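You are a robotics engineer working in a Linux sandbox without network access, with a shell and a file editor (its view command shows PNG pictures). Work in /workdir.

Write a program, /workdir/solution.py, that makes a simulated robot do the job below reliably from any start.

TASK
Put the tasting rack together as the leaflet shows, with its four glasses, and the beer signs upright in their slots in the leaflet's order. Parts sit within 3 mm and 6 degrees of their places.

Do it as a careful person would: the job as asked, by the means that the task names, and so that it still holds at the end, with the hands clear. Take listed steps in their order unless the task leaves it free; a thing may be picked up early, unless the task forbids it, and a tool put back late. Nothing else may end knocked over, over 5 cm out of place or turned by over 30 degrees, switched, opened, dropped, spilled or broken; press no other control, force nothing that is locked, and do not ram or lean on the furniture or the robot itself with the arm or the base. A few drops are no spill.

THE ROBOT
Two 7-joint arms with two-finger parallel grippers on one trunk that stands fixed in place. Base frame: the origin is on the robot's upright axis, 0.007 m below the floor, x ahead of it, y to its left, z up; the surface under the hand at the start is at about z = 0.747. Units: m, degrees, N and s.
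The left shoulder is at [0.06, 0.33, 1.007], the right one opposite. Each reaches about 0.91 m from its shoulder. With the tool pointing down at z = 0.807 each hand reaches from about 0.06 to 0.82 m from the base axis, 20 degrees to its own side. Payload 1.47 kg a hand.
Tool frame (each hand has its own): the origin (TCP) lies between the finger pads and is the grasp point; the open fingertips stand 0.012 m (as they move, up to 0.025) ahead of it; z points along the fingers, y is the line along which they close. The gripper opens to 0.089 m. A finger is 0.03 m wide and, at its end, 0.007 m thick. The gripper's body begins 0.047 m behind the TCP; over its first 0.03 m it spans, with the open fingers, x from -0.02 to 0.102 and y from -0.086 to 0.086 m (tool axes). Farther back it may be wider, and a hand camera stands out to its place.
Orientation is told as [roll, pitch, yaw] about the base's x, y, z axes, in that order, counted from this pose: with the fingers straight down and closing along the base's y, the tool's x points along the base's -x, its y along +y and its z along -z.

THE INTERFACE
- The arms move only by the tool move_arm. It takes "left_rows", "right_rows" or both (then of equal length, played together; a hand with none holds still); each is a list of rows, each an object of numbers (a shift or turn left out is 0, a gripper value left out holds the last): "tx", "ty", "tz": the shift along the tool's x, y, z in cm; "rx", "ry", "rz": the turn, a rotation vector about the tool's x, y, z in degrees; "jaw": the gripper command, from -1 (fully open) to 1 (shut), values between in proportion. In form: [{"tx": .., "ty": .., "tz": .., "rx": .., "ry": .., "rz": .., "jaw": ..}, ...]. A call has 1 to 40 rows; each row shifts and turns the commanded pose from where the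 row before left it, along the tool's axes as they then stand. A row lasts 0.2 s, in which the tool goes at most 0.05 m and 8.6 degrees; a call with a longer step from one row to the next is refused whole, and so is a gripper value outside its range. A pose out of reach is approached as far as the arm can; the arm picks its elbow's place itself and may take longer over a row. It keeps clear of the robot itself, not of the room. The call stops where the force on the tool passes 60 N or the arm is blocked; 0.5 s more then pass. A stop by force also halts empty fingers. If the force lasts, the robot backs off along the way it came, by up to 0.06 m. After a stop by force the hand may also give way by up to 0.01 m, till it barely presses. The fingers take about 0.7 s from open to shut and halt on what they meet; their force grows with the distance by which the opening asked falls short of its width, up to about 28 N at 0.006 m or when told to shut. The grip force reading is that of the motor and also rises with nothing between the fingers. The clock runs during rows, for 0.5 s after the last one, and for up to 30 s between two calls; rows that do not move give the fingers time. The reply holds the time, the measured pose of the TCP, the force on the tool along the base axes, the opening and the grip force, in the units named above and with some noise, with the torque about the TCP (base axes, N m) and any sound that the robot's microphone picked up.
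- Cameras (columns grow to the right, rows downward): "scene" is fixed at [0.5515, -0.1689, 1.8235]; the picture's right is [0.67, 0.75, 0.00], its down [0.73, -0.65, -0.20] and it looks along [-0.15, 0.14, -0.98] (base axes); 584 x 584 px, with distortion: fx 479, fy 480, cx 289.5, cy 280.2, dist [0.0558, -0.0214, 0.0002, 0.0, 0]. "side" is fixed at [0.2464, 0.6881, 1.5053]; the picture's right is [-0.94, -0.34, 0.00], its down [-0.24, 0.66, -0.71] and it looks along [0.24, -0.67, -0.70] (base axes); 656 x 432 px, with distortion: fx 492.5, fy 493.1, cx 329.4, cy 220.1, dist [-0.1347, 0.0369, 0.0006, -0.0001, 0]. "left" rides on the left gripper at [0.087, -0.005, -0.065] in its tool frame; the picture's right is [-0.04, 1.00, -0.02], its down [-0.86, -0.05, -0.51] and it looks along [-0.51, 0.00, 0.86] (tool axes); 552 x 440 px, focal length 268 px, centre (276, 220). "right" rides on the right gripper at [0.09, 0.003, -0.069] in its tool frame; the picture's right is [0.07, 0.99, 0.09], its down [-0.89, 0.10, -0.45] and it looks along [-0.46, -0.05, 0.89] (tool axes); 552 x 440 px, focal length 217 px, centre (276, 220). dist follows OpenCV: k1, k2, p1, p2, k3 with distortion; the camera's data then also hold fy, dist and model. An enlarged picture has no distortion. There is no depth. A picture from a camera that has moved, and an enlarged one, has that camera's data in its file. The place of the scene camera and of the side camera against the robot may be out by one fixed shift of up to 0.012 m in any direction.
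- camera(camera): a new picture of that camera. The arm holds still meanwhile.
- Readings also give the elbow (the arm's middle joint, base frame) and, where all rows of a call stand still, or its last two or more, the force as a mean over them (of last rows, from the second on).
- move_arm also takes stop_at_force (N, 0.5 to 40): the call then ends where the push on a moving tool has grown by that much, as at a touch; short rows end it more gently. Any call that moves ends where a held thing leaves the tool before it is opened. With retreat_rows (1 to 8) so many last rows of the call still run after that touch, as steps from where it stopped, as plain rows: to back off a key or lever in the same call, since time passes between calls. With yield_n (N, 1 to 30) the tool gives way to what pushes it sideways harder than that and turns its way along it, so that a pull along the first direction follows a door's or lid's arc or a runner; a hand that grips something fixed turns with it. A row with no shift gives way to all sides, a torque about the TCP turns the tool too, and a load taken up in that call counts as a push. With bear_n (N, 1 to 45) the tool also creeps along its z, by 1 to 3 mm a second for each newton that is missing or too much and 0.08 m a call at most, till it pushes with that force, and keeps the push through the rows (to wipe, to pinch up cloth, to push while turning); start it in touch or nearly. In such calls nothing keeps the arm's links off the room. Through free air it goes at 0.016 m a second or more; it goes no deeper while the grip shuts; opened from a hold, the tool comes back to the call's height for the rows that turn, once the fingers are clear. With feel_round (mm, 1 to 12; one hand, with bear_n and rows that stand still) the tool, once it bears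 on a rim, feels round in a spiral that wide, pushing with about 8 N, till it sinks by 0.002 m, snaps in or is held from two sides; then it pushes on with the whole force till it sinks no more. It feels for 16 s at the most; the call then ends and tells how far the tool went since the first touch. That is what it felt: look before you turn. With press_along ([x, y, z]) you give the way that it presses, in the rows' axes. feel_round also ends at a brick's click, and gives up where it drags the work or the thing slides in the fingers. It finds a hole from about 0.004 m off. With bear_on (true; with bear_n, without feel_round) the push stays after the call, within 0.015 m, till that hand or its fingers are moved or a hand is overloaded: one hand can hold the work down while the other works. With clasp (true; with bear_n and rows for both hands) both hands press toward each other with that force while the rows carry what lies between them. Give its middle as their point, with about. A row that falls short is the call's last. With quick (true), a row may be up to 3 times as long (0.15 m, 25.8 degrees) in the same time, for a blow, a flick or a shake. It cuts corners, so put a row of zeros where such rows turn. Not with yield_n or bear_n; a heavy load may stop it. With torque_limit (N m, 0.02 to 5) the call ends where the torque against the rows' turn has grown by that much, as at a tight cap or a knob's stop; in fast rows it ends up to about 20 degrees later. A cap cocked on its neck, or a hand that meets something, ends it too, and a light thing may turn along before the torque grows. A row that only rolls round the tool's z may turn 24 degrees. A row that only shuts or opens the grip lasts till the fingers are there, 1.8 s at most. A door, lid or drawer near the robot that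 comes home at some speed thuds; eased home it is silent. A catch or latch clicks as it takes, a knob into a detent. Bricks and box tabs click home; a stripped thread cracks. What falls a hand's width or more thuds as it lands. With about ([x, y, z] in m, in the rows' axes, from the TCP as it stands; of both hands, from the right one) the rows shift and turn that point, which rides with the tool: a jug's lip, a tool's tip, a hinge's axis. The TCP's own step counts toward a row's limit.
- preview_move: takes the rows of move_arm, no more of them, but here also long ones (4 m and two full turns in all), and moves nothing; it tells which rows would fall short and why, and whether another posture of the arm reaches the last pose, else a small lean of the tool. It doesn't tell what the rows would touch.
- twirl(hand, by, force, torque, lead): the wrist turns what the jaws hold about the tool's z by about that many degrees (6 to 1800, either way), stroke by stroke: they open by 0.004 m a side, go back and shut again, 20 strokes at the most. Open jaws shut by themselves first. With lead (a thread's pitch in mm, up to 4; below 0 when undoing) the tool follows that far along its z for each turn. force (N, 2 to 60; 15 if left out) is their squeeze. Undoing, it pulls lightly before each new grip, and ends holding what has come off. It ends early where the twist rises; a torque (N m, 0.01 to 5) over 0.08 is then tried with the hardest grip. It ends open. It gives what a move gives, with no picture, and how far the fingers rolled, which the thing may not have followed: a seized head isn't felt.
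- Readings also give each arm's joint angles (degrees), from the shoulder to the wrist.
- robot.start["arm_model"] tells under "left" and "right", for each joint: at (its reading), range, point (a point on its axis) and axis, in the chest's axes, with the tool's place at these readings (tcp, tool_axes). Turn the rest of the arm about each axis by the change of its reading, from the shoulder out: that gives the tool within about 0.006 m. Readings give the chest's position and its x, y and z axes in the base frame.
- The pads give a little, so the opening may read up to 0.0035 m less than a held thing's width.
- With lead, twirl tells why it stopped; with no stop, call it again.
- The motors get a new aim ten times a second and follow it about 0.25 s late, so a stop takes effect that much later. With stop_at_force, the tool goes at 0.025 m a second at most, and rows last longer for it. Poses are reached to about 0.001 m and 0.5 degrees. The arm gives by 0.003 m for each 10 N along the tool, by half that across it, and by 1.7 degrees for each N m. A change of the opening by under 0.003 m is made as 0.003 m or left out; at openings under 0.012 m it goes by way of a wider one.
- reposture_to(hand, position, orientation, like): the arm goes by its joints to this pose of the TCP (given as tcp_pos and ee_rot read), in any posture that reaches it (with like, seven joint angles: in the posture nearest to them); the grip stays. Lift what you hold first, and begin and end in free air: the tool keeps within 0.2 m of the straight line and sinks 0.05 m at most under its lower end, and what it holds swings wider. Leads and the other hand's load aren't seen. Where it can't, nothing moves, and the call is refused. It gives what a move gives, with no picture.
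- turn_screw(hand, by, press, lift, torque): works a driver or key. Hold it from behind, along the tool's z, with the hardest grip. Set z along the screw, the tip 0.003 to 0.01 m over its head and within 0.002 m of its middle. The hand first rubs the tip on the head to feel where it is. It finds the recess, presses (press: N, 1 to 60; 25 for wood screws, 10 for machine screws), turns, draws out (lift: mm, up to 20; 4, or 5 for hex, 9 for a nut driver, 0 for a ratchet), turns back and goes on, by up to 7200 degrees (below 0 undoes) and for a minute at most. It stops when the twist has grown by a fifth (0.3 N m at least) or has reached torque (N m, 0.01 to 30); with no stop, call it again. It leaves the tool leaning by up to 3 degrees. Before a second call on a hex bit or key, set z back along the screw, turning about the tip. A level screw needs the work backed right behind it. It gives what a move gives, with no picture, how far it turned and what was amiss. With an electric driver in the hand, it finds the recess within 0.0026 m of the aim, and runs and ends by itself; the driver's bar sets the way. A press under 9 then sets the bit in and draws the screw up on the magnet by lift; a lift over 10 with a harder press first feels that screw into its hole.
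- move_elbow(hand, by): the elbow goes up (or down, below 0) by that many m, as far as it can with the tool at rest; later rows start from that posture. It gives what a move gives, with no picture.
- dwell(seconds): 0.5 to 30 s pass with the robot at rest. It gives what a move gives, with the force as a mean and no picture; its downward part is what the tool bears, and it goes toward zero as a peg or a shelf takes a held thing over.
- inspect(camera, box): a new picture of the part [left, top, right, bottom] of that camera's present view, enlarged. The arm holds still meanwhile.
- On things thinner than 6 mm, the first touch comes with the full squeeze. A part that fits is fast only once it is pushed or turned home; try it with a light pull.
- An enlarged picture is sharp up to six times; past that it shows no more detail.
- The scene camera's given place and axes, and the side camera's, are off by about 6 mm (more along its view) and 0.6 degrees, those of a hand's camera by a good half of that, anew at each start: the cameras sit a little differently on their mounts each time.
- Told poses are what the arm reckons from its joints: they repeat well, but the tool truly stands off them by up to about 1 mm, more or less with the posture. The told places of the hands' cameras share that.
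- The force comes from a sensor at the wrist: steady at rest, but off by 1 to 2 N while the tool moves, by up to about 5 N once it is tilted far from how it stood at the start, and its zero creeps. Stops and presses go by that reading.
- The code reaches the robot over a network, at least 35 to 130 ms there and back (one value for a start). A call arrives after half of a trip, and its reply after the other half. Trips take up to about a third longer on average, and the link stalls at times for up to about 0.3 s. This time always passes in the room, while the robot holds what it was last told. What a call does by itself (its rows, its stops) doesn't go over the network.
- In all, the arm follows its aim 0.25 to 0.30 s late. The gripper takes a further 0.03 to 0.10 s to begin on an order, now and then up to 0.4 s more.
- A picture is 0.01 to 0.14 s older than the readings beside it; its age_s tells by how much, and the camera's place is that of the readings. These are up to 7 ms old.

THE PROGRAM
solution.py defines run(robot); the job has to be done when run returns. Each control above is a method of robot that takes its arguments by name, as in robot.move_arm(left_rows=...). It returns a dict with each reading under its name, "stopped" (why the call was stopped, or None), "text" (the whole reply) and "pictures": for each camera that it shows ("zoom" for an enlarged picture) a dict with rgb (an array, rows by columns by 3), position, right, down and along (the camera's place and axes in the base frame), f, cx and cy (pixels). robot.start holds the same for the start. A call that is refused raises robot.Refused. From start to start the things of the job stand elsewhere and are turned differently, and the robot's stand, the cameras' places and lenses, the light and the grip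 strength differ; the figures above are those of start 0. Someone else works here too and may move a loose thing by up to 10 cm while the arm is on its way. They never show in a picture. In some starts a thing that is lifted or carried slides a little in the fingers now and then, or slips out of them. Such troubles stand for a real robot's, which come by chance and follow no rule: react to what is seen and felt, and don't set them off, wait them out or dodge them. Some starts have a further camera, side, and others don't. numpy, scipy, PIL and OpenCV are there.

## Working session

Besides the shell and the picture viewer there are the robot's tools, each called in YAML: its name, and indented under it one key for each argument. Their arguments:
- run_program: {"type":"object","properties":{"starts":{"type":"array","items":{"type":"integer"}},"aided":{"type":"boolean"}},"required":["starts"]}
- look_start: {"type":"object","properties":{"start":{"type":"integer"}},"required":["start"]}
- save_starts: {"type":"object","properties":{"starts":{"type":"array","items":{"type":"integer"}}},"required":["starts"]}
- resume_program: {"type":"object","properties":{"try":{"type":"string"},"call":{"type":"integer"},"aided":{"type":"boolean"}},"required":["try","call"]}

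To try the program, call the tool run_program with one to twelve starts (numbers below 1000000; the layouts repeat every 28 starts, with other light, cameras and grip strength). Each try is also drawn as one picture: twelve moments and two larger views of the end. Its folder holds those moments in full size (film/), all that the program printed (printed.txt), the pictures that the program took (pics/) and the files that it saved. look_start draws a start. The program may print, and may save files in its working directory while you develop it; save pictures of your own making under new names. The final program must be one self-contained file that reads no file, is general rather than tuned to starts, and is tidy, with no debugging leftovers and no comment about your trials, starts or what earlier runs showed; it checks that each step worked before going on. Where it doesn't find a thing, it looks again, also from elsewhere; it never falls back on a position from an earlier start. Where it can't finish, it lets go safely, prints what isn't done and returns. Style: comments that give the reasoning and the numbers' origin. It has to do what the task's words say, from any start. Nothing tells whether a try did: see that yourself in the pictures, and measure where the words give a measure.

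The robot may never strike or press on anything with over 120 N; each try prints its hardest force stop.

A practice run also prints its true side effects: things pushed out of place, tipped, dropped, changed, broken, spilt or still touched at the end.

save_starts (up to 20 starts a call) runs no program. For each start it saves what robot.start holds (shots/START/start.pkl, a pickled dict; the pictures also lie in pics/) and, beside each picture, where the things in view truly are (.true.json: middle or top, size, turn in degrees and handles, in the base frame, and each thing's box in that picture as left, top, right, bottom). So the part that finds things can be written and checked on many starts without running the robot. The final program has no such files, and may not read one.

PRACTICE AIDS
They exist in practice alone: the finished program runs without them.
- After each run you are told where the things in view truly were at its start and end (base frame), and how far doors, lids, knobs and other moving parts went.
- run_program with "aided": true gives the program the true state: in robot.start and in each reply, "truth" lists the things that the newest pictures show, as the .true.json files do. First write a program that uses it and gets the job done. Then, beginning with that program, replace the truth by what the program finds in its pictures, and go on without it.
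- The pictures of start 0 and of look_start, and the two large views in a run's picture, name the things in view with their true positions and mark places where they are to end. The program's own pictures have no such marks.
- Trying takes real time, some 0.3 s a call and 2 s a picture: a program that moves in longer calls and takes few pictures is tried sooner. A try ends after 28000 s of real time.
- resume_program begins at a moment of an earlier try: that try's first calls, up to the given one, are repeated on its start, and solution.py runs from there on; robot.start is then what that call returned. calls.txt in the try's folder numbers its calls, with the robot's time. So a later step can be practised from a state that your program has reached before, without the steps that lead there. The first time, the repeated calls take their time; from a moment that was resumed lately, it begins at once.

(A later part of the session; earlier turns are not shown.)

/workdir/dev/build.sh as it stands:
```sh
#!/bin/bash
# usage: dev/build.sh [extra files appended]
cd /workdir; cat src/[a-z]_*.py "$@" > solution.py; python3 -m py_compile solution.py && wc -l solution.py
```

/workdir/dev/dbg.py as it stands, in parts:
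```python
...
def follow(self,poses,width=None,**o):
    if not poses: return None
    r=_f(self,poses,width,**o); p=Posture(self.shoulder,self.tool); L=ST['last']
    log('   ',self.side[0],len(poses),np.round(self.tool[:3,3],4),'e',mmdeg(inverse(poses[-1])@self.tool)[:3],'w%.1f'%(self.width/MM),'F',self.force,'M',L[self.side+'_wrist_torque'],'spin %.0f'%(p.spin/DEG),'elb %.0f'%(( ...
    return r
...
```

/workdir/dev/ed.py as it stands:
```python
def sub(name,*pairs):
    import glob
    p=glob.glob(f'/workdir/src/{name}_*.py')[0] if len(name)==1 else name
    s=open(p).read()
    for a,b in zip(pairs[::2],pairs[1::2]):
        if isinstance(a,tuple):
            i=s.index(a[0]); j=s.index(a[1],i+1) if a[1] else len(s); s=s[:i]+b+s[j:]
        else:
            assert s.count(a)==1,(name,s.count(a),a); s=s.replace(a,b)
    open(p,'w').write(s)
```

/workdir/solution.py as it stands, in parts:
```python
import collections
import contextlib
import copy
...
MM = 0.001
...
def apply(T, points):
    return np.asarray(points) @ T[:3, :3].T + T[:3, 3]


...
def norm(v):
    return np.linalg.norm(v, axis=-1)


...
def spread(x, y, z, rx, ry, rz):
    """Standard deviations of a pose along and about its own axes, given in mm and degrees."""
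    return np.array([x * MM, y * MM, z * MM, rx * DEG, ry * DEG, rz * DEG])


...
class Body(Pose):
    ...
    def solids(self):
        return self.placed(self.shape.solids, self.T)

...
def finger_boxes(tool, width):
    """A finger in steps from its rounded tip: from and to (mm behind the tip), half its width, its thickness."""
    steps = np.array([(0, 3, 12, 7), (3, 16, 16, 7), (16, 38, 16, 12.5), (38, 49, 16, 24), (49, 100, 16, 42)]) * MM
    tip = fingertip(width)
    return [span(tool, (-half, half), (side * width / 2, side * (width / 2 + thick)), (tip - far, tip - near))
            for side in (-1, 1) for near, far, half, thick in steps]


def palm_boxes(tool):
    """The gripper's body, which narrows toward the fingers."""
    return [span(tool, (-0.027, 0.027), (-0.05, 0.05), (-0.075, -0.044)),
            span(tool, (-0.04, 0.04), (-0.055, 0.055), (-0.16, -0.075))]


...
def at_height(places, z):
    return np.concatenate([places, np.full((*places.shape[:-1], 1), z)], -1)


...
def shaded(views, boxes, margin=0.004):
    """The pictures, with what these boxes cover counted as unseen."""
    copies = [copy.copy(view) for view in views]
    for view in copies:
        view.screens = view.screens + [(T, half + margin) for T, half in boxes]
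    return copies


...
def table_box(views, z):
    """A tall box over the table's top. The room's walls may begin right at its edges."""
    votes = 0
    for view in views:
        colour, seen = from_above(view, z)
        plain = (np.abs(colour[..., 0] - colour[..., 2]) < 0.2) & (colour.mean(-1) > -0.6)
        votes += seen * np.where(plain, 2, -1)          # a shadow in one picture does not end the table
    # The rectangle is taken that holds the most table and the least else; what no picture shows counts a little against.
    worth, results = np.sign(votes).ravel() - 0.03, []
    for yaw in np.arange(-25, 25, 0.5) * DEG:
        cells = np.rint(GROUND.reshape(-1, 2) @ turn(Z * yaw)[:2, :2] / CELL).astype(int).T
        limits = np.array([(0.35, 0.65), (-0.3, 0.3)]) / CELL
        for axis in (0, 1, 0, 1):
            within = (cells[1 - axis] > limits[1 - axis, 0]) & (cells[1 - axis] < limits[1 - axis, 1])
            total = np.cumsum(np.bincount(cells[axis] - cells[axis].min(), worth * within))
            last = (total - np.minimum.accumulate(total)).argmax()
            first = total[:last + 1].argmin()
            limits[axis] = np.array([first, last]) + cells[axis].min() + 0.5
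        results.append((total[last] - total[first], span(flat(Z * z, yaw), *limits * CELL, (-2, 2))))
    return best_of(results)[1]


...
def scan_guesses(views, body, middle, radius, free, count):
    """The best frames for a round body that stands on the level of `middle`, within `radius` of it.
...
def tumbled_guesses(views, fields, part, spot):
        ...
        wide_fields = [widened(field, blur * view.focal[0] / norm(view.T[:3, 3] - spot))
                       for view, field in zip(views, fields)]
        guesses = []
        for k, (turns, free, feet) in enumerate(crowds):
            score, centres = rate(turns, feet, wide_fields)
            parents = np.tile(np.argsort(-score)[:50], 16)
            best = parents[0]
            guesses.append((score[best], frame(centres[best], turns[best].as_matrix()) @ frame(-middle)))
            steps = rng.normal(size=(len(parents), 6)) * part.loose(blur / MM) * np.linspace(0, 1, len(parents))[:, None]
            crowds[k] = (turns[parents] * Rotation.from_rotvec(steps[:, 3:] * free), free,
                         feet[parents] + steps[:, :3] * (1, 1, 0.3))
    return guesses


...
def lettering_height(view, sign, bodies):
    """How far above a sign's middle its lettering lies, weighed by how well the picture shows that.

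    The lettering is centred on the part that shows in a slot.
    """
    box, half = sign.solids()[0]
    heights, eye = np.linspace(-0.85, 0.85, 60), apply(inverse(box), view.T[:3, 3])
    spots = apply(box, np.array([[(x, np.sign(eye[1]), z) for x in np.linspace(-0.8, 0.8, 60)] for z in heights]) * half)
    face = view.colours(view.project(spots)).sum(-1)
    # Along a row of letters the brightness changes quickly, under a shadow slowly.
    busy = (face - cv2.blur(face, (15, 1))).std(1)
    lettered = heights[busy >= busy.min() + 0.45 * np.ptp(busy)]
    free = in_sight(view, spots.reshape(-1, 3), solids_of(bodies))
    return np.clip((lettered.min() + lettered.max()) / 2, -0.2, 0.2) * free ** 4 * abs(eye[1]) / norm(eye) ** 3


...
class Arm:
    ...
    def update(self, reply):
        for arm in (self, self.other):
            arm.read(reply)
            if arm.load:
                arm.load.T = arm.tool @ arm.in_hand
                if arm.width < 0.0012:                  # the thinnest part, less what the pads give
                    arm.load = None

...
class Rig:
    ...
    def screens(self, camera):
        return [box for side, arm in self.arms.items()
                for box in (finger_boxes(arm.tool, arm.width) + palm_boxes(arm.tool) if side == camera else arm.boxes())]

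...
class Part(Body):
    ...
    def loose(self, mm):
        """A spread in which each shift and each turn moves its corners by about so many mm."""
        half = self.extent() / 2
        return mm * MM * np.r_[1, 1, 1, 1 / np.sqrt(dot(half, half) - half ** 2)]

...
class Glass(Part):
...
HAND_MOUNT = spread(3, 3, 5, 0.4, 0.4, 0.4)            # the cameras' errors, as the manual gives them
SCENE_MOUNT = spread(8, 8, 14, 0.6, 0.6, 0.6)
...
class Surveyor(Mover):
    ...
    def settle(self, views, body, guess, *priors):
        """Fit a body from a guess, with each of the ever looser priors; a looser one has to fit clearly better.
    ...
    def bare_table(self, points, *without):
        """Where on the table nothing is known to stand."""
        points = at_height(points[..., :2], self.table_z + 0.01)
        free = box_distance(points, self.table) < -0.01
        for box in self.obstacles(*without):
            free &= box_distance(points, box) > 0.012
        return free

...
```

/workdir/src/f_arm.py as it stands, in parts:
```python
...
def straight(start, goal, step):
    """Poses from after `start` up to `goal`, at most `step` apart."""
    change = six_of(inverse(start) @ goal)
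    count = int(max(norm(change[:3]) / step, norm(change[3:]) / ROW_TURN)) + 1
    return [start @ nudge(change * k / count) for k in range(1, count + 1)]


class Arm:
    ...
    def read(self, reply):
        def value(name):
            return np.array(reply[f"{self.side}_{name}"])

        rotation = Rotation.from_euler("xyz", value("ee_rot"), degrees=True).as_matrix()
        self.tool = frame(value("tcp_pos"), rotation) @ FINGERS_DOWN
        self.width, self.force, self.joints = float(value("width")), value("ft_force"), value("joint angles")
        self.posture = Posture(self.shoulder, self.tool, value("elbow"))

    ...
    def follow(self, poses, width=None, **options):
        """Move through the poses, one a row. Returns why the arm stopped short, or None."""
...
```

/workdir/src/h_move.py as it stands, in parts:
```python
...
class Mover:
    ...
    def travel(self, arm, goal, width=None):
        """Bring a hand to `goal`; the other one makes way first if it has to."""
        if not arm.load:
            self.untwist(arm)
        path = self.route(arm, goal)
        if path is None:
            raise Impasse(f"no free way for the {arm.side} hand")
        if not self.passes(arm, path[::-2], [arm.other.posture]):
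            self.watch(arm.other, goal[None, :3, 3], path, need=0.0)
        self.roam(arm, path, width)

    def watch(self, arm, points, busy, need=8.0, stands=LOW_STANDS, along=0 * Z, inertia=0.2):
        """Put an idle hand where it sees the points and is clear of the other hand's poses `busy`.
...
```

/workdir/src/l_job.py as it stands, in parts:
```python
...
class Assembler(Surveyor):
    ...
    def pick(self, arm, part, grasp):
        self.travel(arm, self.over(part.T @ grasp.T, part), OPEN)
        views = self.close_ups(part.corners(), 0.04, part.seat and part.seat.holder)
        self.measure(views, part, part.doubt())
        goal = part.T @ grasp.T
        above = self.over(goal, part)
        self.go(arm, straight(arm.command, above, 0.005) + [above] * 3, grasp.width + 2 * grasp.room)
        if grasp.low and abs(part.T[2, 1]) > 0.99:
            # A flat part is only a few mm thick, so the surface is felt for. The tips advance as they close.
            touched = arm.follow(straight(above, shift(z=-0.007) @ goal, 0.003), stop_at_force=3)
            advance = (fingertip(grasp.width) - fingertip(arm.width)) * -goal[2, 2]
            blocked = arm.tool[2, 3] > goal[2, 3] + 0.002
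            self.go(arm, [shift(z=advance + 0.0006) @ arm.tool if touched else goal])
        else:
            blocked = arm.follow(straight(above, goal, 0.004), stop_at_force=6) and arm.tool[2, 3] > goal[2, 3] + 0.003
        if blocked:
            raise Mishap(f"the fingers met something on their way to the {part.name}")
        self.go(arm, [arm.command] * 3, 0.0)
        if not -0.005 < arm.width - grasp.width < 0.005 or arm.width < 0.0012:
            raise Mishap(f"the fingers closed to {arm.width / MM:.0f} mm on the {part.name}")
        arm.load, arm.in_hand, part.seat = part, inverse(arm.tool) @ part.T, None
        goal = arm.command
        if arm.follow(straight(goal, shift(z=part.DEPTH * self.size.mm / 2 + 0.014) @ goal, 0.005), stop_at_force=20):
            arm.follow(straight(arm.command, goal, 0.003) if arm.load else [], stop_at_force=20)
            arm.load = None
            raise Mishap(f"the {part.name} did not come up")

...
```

```bash
cd /workdir && cat src/j_survey.py
```

```text
# ---------------------------------------------------------------------------
# Getting to know the table
# ---------------------------------------------------------------------------

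HAND_MOUNT = spread(3, 3, 5, 0.4, 0.4, 0.4)            # the cameras' errors, as the manual gives them
SCENE_MOUNT = spread(8, 8, 14, 0.6, 0.6, 0.6)
WOBBLE = spread(0.4, 0.4, 0.4, 0.06, 0.06, 0.06)       # the true tool against the told one
# Where the table is looked over, in shares of its half depth and half width.
LOOKOUTS = ((0, 0.5), (0, -0.4), (0, 0.05), (-0.5, 0.65), (0.4, -0.6), (0.5, 0.6), (-0.5, -0.6), (-0.6, -0.05))


class Surveyor(Mover):
    """Finds the things, and gauges the cameras on the paddle."""

    def __init__(self, robot):
        super().__init__(robot)
        self.size = Size(SIZE_ABOUT)
        self.leaflet = Body("leaflet", leaflet_shape(), Size())
        self.paddle = Body("paddle", paddle_shape(), self.size)
        self.block = Body("block", block_shape(), self.size)
        self.rest = Body("rest", Shape(), Size())
        self.rail = Rail(self.size)
        self.uprights = [Upright(self.size) for _ in range(2)]
        self.signs = [Sign(self.size) for _ in STATIONS]
        self.glasses = [Glass(self.size) for _ in STATIONS]
        for part, (x, y, degrees) in zip(self.uprights + self.signs, STOCK):
            part.seat = Seat(self.block.at(x, y, 0, degrees), self.block)
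        self.gauged = []                                # the pictures in which the cameras are gauged
        self.examined = []                              # the spots at which a lost part was looked for

    @property
    def parts(self):
        return [*self.uprights, self.rail, *self.signs, *self.glasses]

    def carry_along(self, holder):
        """Put what sits in the block or on the paddle where that now is. Returns these parts."""
        riders = [part for part in self.parts if part.seat and part.seat.holder is holder]
        for part in riders:
            part.T = part.seat.T
        return riders

    # -- the cameras --------------------------------------------------------

    def gauge(self, view):
        """Add a picture of the paddle to those from which the cameras' true places are worked out."""
        fit([view], [self.paddle], {view.wobble: spread(7, 7, 9, 0.5, 0.5, 0.6)})
        share, count = support([view], self.paddle)
        if share < 0.55 or count < 15:
            view.wobble.T = np.eye(4)
            return False
        self.gauged.append(view)
        priors = {self.paddle: spread(8, 8, 6, 0, 0, 2), self.size: 0.03}
        priors.update({mount: SCENE_MOUNT if camera == "scene" else HAND_MOUNT for camera, mount in self.rig.mounts.items()})
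        priors.update({seen.wobble: WOBBLE for seen in self.gauged})
        fit(self.gauged, [self.paddle], priors, search=False)
        self.table_z = self.paddle.T[2, 3] - BOARD[2] * self.size.mm
        return True

    def find_furniture(self, views):
        self.leaflet.T, self.leaflet.size.mm = leaflet_guess(views, self.table_z)
        self.table = table_box(shaded(views, self.leaflet.solids()), self.table_z)

    def sighting(self, view, guess):
        """The paddle as one picture shows it: how well its edges match, the picture, the paddle."""
        seen = Body("paddle", self.paddle.shape, Size(self.size.mm), guess)
        fit([view], [seen], {seen: spread(12, 8, 0, 0, 0, 2), seen.size: 0.05})
        share, count = support([view], seen)
        return share * count / (count + 15), view, seen

    def first_look(self, views):
        """Find the paddle while the cameras still disagree, so in each picture by itself."""
        for error in [*self.rig.mounts.values(), *(view.wobble for view in views)]:
            error.T = np.eye(4)
        self.table_z, self.size.mm, self.known, self.gauged = TABLE_ABOUT, SIZE_ABOUT, [self.leaflet], []
        self.find_furniture(views)
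        guesses = self.wood_guesses(views, self.paddle, BOARD[2])
        # Any wood matches about a third of the edges.
        sightings = max(([self.sighting(view, guess) for view in views] for guess in guesses),
                        key=lambda found: sum(max(score - 0.33, 0) ** 2 for score, _, _ in found))
        score, _, seen = best_of(sightings)
        if score < 0.62:
            return False
        self.paddle.T, self.size.mm = seen.T, seen.size.mm
        self.known.append(self.paddle)
        for score, view, seen in sightings:
            if score > 0.62:
                offset = inverse(view.told) @ seen.T
                offset[:3, 3] *= self.size.mm / seen.size.mm   # a larger paddle looks the same from farther off
                view.wobble.T = inverse(view.T) @ self.paddle.T @ inverse(offset)
                self.gauge(view)
        return bool(self.gauged)

    def gauge_pose(self, arm, spin, outward, sideways):
        """A pose that looks at the paddle with about this turn and these tilts of the hand (degrees)."""
        rng = np.random.default_rng(0)
        options = []
        for along, slant, distance, twist, share in rng.uniform((-150, 5, 0.25, -30, 0.2), (150, 40, 0.36, 30, 1.1), (300, 5)):
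            aim = self.paddle.at(along)[:3, 3]
            ahead = flat((0, 0, 0), arm.bearing(aim))
            tool = tool_pose(aim, yaw_of(ahead) + arm.outward * (spin + twist) * DEG,
                             apply(ahead, (sideways, -outward, 0)) * share * DEG)
            eye = distance * np.array([np.sin(slant * DEG), 0, -np.cos(slant * DEG)])
            tool = tool @ frame(eye - self.rig.brackets[arm.side][:3, 3])
            # The glasses are not known yet, so the fingers stay well above their height.
            if tool[2, 3] > self.table_z + 0.18 and tool[0, 3] > 0.25:
                options.append((tool, abs(along) / 150 + abs(twist) / 60 - 2 * share))
        for tool, _ in cheapest_first(options, lambda option: option[1] + self.strain(arm, option[0])):
            if clearance(skin(hand_boxes(tool, OPEN)), self.obstacles()) > 0.045 and self.route(arm, tool):
                return tool
        return None

    def gauge_cameras(self):
        """Look at the paddle from all round: turns reveal a camera's offset across the tool, tilts along it.

        Returns whether the pictures agree, which they don't if the paddle was moved meanwhile.
        """
        missed = 0
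        for arm in self.arms:
            poses = [(80, 0, 25), (150, 30, 0), (220, -15, 0), (290, 0, -25)]
            for pose in poses[::1 if arm.joints[6] < 0 else -1]:
                tool = self.gauge_pose(arm, *pose)
                if tool is not None:
                    self.travel(arm, tool)
                    missed += not self.gauge(self.rig.close_up(arm.side, self.paddle.corners()[:8], 0.01))
        return missed < 2 and all(norm(view.wobble.T[:3, 3]) < 0.002 and support([view], self.paddle)[0] > 0.45
                                  for view in self.gauged)

    # -- looking ------------------------------------------------------------

    def face(self, arm, spot, radius, stands=LOW_STANDS):
        """Turn a hand's camera on a circle on the table."""
        self.watch(arm, ring(spot, radius), [arm.other.command], need=10, stands=stands)

    def nearer_arm(self, spot):
        return min(self.arms, key=lambda arm: norm(spot - arm.shoulder))

    def look_round(self, spot):
        arm = self.nearer_arm(spot)
        self.face(arm, spot, 0.22, HIGH_STANDS)
        return self.rig.picture(arm.side)

    def pictures_of(self, points, margin):
        return [self.rig.close_up(camera, points, margin) for camera in Rig.CAMERAS
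                if in_sight(self.rig.sight(camera), points) > 0.5]

    def look_closely(self, points, margin, along=0 * Z, inertia=2.0):
        near = self.nearer_arm(points.mean(0))
        self.watch(near, points, [near.other.command], along=along, inertia=inertia)
        self.watch(near.other, points, [near.command], inertia=inertia)
        return self.pictures_of(points, margin)

    def look_over(self, lookout):
        return self.look_round(apply(self.table[0], self.table[1] * (*lookout, 0)))

    def search(self, name, find, views):
        """Try `find` on the pictures, and add new ones from elsewhere till it succeeds."""
        lookouts = list(LOOKOUTS[2:] + LOOKOUTS[:2])
        while not find(views[-6:]):
            if not lookouts:
                raise Mishap(f"the {name} cannot be found")
            views += [self.look_over(lookouts.pop(0)), self.look_over(lookouts.pop(0)), self.rig.picture("scene")]

    def settle(self, views, body, guess, *priors):
        """Fit a body from a guess, with each of the ever looser priors; a looser one has to fit clearly better.

        Returns the share of its edges that is confirmed, less if few are in sight.
        """
        results = []
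        for looseness, prior in enumerate(priors):
            body.T = guess
            fit(views, [body], {body: prior * body.SEEN}, self.others(body))
            share, count = support(views, body, self.others(body))
            results.append((share * count / (count + 6) - 0.08 * looseness, body.T))
        score, body.T = best_of(results)
        return score

    def wood_guesses(self, views, body, height):
        z = self.table_z + height * self.size.mm
        wood = wood_map(shaded(views, solids_of(self.known)), z, self.table)
        return [guess for _, guess in stamp_guesses(wood, body, z, 360 if body is self.paddle else 180)]

    def find_holder(self, views, holder):
        """Find the block or the paddle. Their holes, and what stands in these, tell which way round they lie."""
        bodies = [holder, *self.carry_along(holder)]
        self.known = self.others(*bodies)
        results = []
        for guess in self.wood_guesses(views, holder, BLOCK[2]):
            self.settle(views, holder, guess, spread(10, 10, 0, 0, 0, 3))
            for holder.T in (holder.T, holder.at(degrees=180)):
                self.carry_along(holder)
                shares = [support(views, body, bodies)[0] for body in bodies]
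                results.append(((shares[0] + np.mean(shares)) / 2, holder.T))
        score, holder.T = best_of(results)
        self.carry_along(holder)
        self.known += bodies
        return score > 0.55

    def rail_guesses(self, views):
        """It lies on a rest as thick as itself, or beside that, or aslant on it."""
        return self.wood_guesses(views, self.rail, 1.7 * RAIL[2])[:2]

    def map_rest(self, views, middle):
        """Whatever further wood shows round the rail's first place is its rest, which the fingers must spare."""
        z = self.table_z + RAIL[2] * MM
        wood = wood_map(shaded(views, solids_of(self.known)), z, self.table)
        cells = at_height(GROUND[::2, ::2][wood[::2, ::2] > 0.3], z)
        half = np.array([CELL / MM, CELL / MM, RAIL[2] / 2])
        boxes = [(cell / MM - Z * half, half) for cell in cells if norm(cell - middle) < 0.24]
        self.rest.shape.keep_out = self.rest.shape.patterned = boxes
        self.known = [*self.others(self.rest), self.rest]

    def bare_table(self, points, *without):
        """Where on the table nothing is known to stand."""
        points = at_height(points[..., :2], self.table_z + 0.01)
        free = box_distance(points, self.table) < -0.01
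        for box in self.obstacles(*without):
            free &= box_distance(points, box) > 0.012
        return free

    def glass_guesses(self, views, count):
        """The frames of up to so many glasses that are not known, standing anywhere on the table."""
        probe = Glass(self.size)
        guesses = scan_guesses(shaded(views, self.leaflet.solids()), probe, at_height(self.table[0][:2, 3], self.table_z),
                               norm(self.table[1][:2]), lambda places: self.bare_table(places, self.rest), count + 4)
        results = [(self.settle(views, probe, guess, spread(3, 3, 0, 0, 0, 0)) + match, probe.T) for match, guess in guesses]
        return [T for score, T in distinct(results, count, 0.045) if score > 0.9]

    def find_glasses(self, views):
        missing = [glass for glass in self.glasses if glass not in self.known]
        for glass, glass.T in zip(missing, self.glass_guesses(views, len(missing))):
            self.known.append(glass)
        return all(glass in self.known for glass in self.glasses)

    # -- parts that are not where they were ---------------------------------

    def busy_spots(self, views, part, middle, radius, apart):
        """Where something unknown shows round `middle`, on the table or on one of the boards; the likeliest first."""
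        fields = [strange_edges(view, self.known) for view in views]
        extent = part.extent()
        near = (norm(GROUND - middle[:2]) < radius) & (box_distance(at_height(GROUND, self.table_z), self.table) < 0)
        surfaces, bare = [], near
        for board in {self.paddle, self.block, self.rail} & set(self.known):
            box = board.solids()[0]
            outside = box_distance(at_height(GROUND, box[0][2, 3]), (box[0], box[1] + Z))
            surfaces.append((board.T[2, 3], near & (outside < 0.005)))
            bare = bare & ((outside > -0.015) | (board is self.rail))
        spots = []
        for z, there in [(self.table_z, bare), *surfaces]:
            if there.any():
                busy = busy_map(views, fields, z + extent.min() / 2 + 0.005, np.median(extent) / 2) * there
                spots += [(busy[peak], shift(*GROUND[peak], z)) for peak in peaks(busy, 8)]
        return [spot[:3, 3] for _, spot in distinct(spots, 12, apart)]

    def resting_guesses(self, views, part, middle):
        """The frames in which the part fits enlarged pictures of a spot fairly well; the best first."""
        fields = [strange_edges(view, self.known) for view in views]
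        guesses = [guess for spot in self.busy_spots(views, part, middle, 0.04, 0.015)[:2]
                   for guess in tumbled_guesses(views, fields, part, spot)]
        results = [(self.confirm(views, part, guess), part.T) for _, guess in distinct(guesses, 5, 0.004, 10 * DEG)]
        return [T for score, T in distinct(results, 2, 0.004) if score > 0.6]

    def confirm(self, views, part, guess):
        """Fit a part from a guess, and line the pictures up on it. Returns the share of its edges that they show."""
        views = [copy.copy(view) for view in views]
        for view in views:
            view.wobble = Error()
        self.settle(views, part, guess, part.loose(1.5), part.loose(5))
        # The scene camera was gauged in pictures that were not enlarged, so it is known less well.
        priors = {view.wobble: WOBBLE * (3 if view.mount is self.rig.mounts["scene"] else 1.5) for view in views}
        fit(views, [part], {part: part.loose(0.8) * part.SEEN, **priors}, self.known)
        share, count = support(views, part, self.known)
        return share * count / (count + 6) * self.plausible(part)

    def plausible(self, part):
        """Whether a part can be where a fit has put it: neither inside something nor the same as another part."""
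        middle, extent = part.corners().mean(0), part.extent()
        core = middle + np.outer((-0.2, 0, 0.2), part.T[:3, 2]) * extent[2]
        return (middle[2] > self.table_z
                and clearance(core, self.obstacles(self.rail, self.rest)) > max(extent.min() / 2 - 0.01, 0)
                and all(norm(middle - body.corners().mean(0)) > 0.012 for body in self.known if body.name == part.name))

    def find_part(self, part, guesses):
        """Check the guesses in enlarged pictures. One that is in doubt gets a second look, from elsewhere."""
        for guess in guesses:
            score = self.confirm(self.look_closely(part.corners(guess), 0.03), part, guess)
            if 0.55 < score <= part.PROOF:
                views = self.look_closely(part.corners(), 0.03, along=2 * part.T[:3, 1], inertia=-3.0)
                score = self.confirm(views, part, part.T)
            if score > part.PROOF:
                part.T = part.alike()[0]
                self.known.append(part)
                return True
        return False

    def find_fallen(self, views, part, middle, radius):
        """Look for a part round `middle`. No spot is examined more than twice."""
        if (part is self.rail and self.find_part(part, self.rail_guesses(views))
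                or part in self.glasses and self.find_part(part, self.glass_guesses(views, 1))):
            return True
        spots = [spot for spot in self.busy_spots(views, part, middle, radius, 0.035)
                 if sum(norm(spot - other) < 0.025 for other in self.examined) < 2]
        for spot in spots[:3]:
            self.examined.append(spot)
            close = self.look_closely(ring(spot + 0.01 * Z, part.extent().max() / 2), 0.035)
            if self.find_part(part, self.resting_guesses(close, part, spot)):
                if part in self.signs:
                    self.find_top(part)
                return True
        return False

    def locate(self, part, likely=()):
        """Find a part anew: where it was, all round there, where else it is likely to be, all over the table."""
        middle, part.seat = at_height(part.T[:2, 3], self.table_z), None
        self.known, self.examined = self.others(part), []
        if self.find_part(part, [part.T] + [T for T in likely if norm(T[:2, 3] - middle[:2]) < 0.03]):
            return
        near = self.nearer_arm(middle)
        for radius in (0.14, 0.26):                     # it may have been moved by 10 cm, or bounced farther
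            for arm in (near, near.other):
                self.face(arm, middle, radius)
            if self.find_fallen(self.pictures_of(middle[None], radius + 0.03), part, middle, radius):
                return
        if not self.find_part(part, likely):
            self.search(part.name, lambda views: views and self.find_fallen(views[-3:], part, middle, np.inf), [])

    def find_top(self, sign):
        """A fallen sign is nearly square and looks the same either way up, but for its lettering."""
        arm = self.nearer_arm(sign.T[:3, 3])
        self.watch(arm, sign.corners(), [arm.other.command], need=10, along=2 * sign.T[:3, 1])
        views = self.pictures_of(sign.corners(), 0.015)
        _, sign.T = best_of([(self.settle(views, sign, guess, sign.loose(1)), sign.T)
                             for guess in (sign.T, sign.T @ sign.about_middle(90 * Y))])
        if sum(lettering_height(view, sign, self.others(sign)) for view in views) < 0:
            sign.T = sign.T @ sign.about_middle(180 * Y)

    # -- the leaflet --------------------------------------------------------

    def read_leaflet(self, camera, approach):
        """The colours of the signs in the drawing of the finished rack, from the handle on, or None."""
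        panel = np.array([self.leaflet.at(x, y, 1)[:3, 3] for x in np.linspace(*PANEL[0], 8)[1:-1]
                          for y in np.linspace(*PANEL[1], 6)[1:-1]])
        if approach:
            arm = self.rig.arms[camera]
            self.watch(arm, panel, [arm.other.command], need=10, inertia=-3.0)
        if in_sight(self.rig.sight(camera), panel) < 0.9:
            return None
        return drawn_signs(self.rig.close_up(camera, panel, 0.04), self.leaflet)

    def sign_colours(self, stands):
        """The four signs' colours in one picture, or None."""
        tops = np.array([sign.at(x, 0, 40)[:3, 3] for sign in self.signs for x in (-20, 20)])
        arm = self.nearer_arm(tops.mean(0))
        self.watch(arm, tops, [arm.other.command], need=10, stands=stands)
        view = self.rig.close_up(arm.side, tops, 0.05)
        self.settle([view], self.block, self.block.T, spread(2, 2, 0, 0, 0, 1))
        self.carry_along(self.block)
        if min(self.settle([view], sign, sign.T, spread(0.7, 0.7, 0, 3, 0, 1.5)) for sign in self.signs) < 0.4:
            return None
        colours = [top_colour(view, sign, self.known) for sign in self.signs]
        return None if any(colour is None for colour in colours) else np.array(colours)

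    def order_signs(self):
        """Sort the signs as drawn. The best pairing does not depend on a camera's colour cast or gain."""
        readers = [("scene", False), ("left", False), ("right", False), ("left", True), ("right", True)]
        for reader, stands in zip(2 * readers, itertools.cycle((LOW_STANDS, HIGH_STANDS))):
            drawn = self.read_leaflet(*reader)
            if drawn is None:
                continue
            seen = self.sign_colours(stands)
            if seen is None:
                self.find_stock([self.rig.picture(camera) for camera in Rig.CAMERAS])
                continue
            likeness = tints(drawn) @ tints(seen).T
            (first, order), (second, _) = sorted(((likeness[range(4), order].sum(), order)
                                                  for order in itertools.permutations(range(4))), reverse=True)[:2]
            if first > 0.88 and first - second > 0.1:   # 1 for a perfect match
                self.signs = [self.signs[k] for k in order]
                return
        raise Mishap("the signs cannot be matched with the leaflet")

    def find_stock(self, views):
        """Find the block, and any upright or sign that is not in its slot there."""
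        self.search("block", lambda newest: self.find_holder(newest, self.block), views)
        for part in self.carry_along(self.block):
            share, count = support(views[-6:], part, self.known)
            if share < 0.3 and count > 10:
                self.locate(part)

    def gauge_scene(self, views):
        """The arms may have hidden the paddle from the scene camera so far. The last picture is that camera's."""
        self.gauge(views[-1])
        return any(view.mount is views[-1].mount for view in self.gauged)

    def survey(self):
        views = list(self.rig.first.values())
        for arm in self.arms:
            self.untwist(arm)
        for _ in range(3):
            self.search("paddle", self.first_look, views)
            agreed = self.gauge_cameras()
            views = (views if agreed else []) + [*map(self.look_over, LOOKOUTS[:2]), self.rig.picture("scene")]
            if agreed:
                break
        self.search("paddle", self.gauge_scene, views)
        self.find_furniture(views[-6:])
        self.find_stock(views)
        self.search("rail", lambda newest: self.find_part(self.rail, self.rail_guesses(newest)), views)
        self.map_rest(views[-6:], self.rail.T[:3, 3])
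        self.search("fourth glass", self.find_glasses, views)
        self.order_signs()
```

```bash
cd /workdir && python3 - <<'E'
exec(open('dev/ed.py').read())
sub('h',"self.watch(arm.other, goal[None, :3, 3], path, need=0.0)","self.watch(arm.other, arm.other.command[None, :3, 3], path, need=0.0)")
sub('l',"""            arm.follow(straight(arm.command, goal, 0.003) if arm.load else [], stop_at_force=20)
""","""            arm.follow([arm.command] * 3, 0.0)          # a stop also halts fingers that have lost their hold
            if arm.load:
                arm.follow(straight(arm.command, goal, 0.003), stop_at_force=20)
""")
E
grep -h MISHAP runs/*/log.txt | sed -E 's/.*MISHAP//; s/[0-9]+/N/g' | cut -c1-80 | sort | uniq -c | sort -rn; awk 'length>120 {print FILENAME": "FNR": "length}' src/*.py; python3 -m pyflakes --version
```

```text
     36  dropped on purpose
     23  no place for the left hand to wait
     20  no hand can bring the sign to its place
     10  the sign cannot be found
      8  the glass is not where it should be
      8  no hand can bring the glass to its place
      6  the right arm stopped: stopped in row N (right hand): the arm was blocked (fore
      5  the right arm stopped: stopped in row N (right hand): the held thing left the t
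      4  the sign is not where it should be
      4  no hand can bring the rail to its place
      3  the upright does not go in
      3  the sign does not go in
      3  the sign could not be fitted
      3  the right arm stopped: stopped in row N (right hand): the arm was blocked; the 
      3  the paddle is not where it was
      3  no hand can bring the upright to its place
      3  no free way for the left hand
      2  the right arm stopped: it ended elsewhere
      2  the left arm stopped: stopped in row N (left hand): the held thing left the too
      2  the fingers closed to N mm on the sign
      2  end of the drop test
      1  the upright is not where it should be
      1  the upright could not be fitted
      1  the upright cannot be found
      1  the signs cannot be matched with the leaflet
      1  the sign slipped out of the fingers
      1  the right arm stopped: out of reach
      1  the rail slipped out of the fingers
      1  the glass does not go in
      1  the glass did not come up
      1  the glass could not be fitted
      1  the fourth glass cannot be found
      1  the fingers met something on their way to the upright
      1  the fingers met something on their way to the sign
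      1  the fingers closed to N mm on the rail
      1  the block is not where it was
      1  the block cannot be found
src/e_find.py: 152: 121
src/e_find.py: 295: 121
src/e_find.py: 345: 121
src/g_rig.py: 19: 121
src/j_survey.py: 55: 125
src/j_survey.py: 99: 127
src/j_survey.py: 225: 122
src/j_survey.py: 227: 125
python3.13: No module named pyflakes
```

```bash
cd /workdir && grep -E "MISHAP the (paddle|block|sign|glass) is not where" runs/*/log.txt | cut -c1-110
```

```text
runs/014_start15/log.txt: 125   213 MISHAP the block is not where it was
runs/014_start15/log.txt: 185   294 MISHAP the glass is not where it should be
runs/015_start19/log.txt: 175   271 MISHAP the paddle is not where it was
runs/016_start8/log.txt: 449  1158 MISHAP the paddle is not where it was
runs/018_start0/log.txt: 266   461 MISHAP the sign is not where it should be
runs/018_start1/log.txt: 379   624 MISHAP the sign is not where it should be
runs/018_start1/log.txt: 502   786 MISHAP the sign is not where it should be
runs/018_start23/log.txt: 462   763 MISHAP the sign is not where it should be
runs/020_start0/log.txt: 257   487 MISHAP the glass is not where it should be
runs/020_start19/log.txt: 355   628 MISHAP the paddle is not where it was
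runs/021_start35/log.txt: 185   354 MISHAP the glass is not where it should be
runs/021_start37/log.txt: 177   340 MISHAP the glass is not where it should be
runs/026_start124/log.txt: 165   289 MISHAP the glass is not where it should be
runs/026_start33/log.txt: 198   334 MISHAP the glass is not where it should be
runs/026_start42/log.txt: 231   400 MISHAP the glass is not where it should be
runs/026_start64/log.txt: 173   305 MISHAP the glass is not where it should be
```

```bash
cd /workdir && python3 - <<'E'
exec(open('dev/ed.py').read())
sub('a',"import collections\n",'''"""Assembles the tasting rack in the leaflet's steps: uprights, rail, beer signs, glasses.

The holes have only 1.3 mm of play, less than the cameras' told places are off. So the cameras are first
gauged on the paddle, and each thing is then measured by fitting its shape to the edges in enlarged pictures.
One hand carries a part while the other one watches it from the side. Nothing is pushed in: at any touch the
part is lifted and aimed anew. Each step is checked, and a part that slips or is moved is searched for.
"""

import collections
''')
sub('e',"    # The rectangle is taken that holds the most table and the least else; what no picture shows counts a little against.\n",
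 "    # The rectangle with the most table and the least else wins; what no picture shows counts a little against.\n",
 """            steps = rng.normal(size=(len(parents), 6)) * part.loose(blur / MM) * np.linspace(0, 1, len(parents))[:, None]
""","""            strides = np.linspace(0, 1, len(parents))[:, None]
            steps = rng.normal(size=(len(parents), 6)) * part.loose(blur / MM) * strides
""",
"""    spots = apply(box, np.array([[(x, np.sign(eye[1]), z) for x in np.linspace(-0.8, 0.8, 60)] for z in heights]) * half)
""","""    spots = apply(box, half * [[(x, np.sign(eye[1]), z) for x in np.linspace(-0.8, 0.8, 60)] for z in heights])
""")
sub('g',("        return [box for side, arm","\n    def sight"),'''        """The robot's parts that can block a camera's view; a hand's camera sits in front of its own arm."""
        boxes = []
        for side, arm in self.arms.items():
            boxes += finger_boxes(arm.tool, arm.width) + palm_boxes(arm.tool) if side == camera else arm.boxes()
        return boxes
''')
sub('j',"""        priors.update({mount: SCENE_MOUNT if camera == "scene" else HAND_MOUNT for camera, mount in self.rig.mounts.items()})
""","""        priors.update({mount: SCENE_MOUNT if camera == "scene" else HAND_MOUNT
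                       for camera, mount in self.rig.mounts.items()})
""",
"""        rng = np.random.default_rng(0)
        options = []
        for along, slant, distance, twist, share in rng.uniform((-150, 5, 0.25, -30, 0.2), (150, 40, 0.36, 30, 1.1), (300, 5)):
""","""        samples = np.random.default_rng(0).uniform((-150, 5, 0.25, -30, 0.2), (150, 40, 0.36, 30, 1.1), (300, 5))
        options = []
        for along, slant, distance, twist, share in samples:
""",
("        probe = Glass(self.size)\n","        return [T for score"),"""        probe, middle = Glass(self.size), at_height(self.table[0][:2, 3], self.table_z)
        guesses = scan_guesses(shaded(views, self.leaflet.solids()), probe, middle, norm(self.table[1][:2]),
                               lambda places: self.bare_table(places, self.rest), count + 4)
        results = [(self.settle(views, probe, guess, spread(3, 3, 0, 0, 0, 0)) + match, probe.T)
                   for match, guess in guesses]
""")
E
awk 'length>120 {print FILENAME": "FNR": "length}' src/*.py
cat > dev/unused.py <<'E'
import ast,re,collections
s=open('/workdir/solution.py').read(); t=ast.parse(s)
names=set()
for n in ast.walk(t):
    if isinstance(n,(ast.FunctionDef,ast.ClassDef)): names.add(n.name)
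    if isinstance(n,ast.Name) and isinstance(n.ctx,ast.Store) and n.id.isupper(): names.add(n.id)
    if isinstance(n,ast.Attribute) and isinstance(n.ctx,ast.Store): names.add(n.attr)
used=collections.Counter()
for n in ast.walk(t):
    if isinstance(n,ast.Name) and isinstance(n.ctx,ast.Load): used[n.id]+=1
    if isinstance(n,ast.Attribute) and isinstance(n.ctx,ast.Load): used[n.attr]+=1
print('unused',[n for n in names if not used[n]])
for f in ast.walk(t):
    if isinstance(f,ast.FunctionDef):
        st={n.id for n in ast.walk(f) if isinstance(n,ast.Name) and isinstance(n.ctx,ast.Store)}|{a.arg for a in f.args.args}
        ld={n.id for n in ast.walk(f) if isinstance(n,ast.Name) and isinstance(n.ctx,ast.Load)}
        u=st-ld-{'_','self'}
        if u: print(f.name,u)
E
dev/build.sh && python3 dev/unused.py && dev/build.sh dev/dbg.py
```

```text
2527 solution.py
unused ['force', 'run']
pieces {'eye'}
2634 solution.py
```

```bash
cd /workdir && python3 - <<'E'
exec(open('dev/ed.py').read())
sub('f','''self.width, self.force, self.joints = float(value("width")), value("ft_force"), value("joint angles")''','''self.width, self.joints = float(value("width")), value("joint angles")''')
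sub('dev/dbg.py',"'F',self.force","'F',np.array(L[self.side+'_ft_force'])","(r or '')[:70]","(r or '')[:200]")
E
dev/build.sh dev/dbg.py
```

```text
2634 solution.py
```

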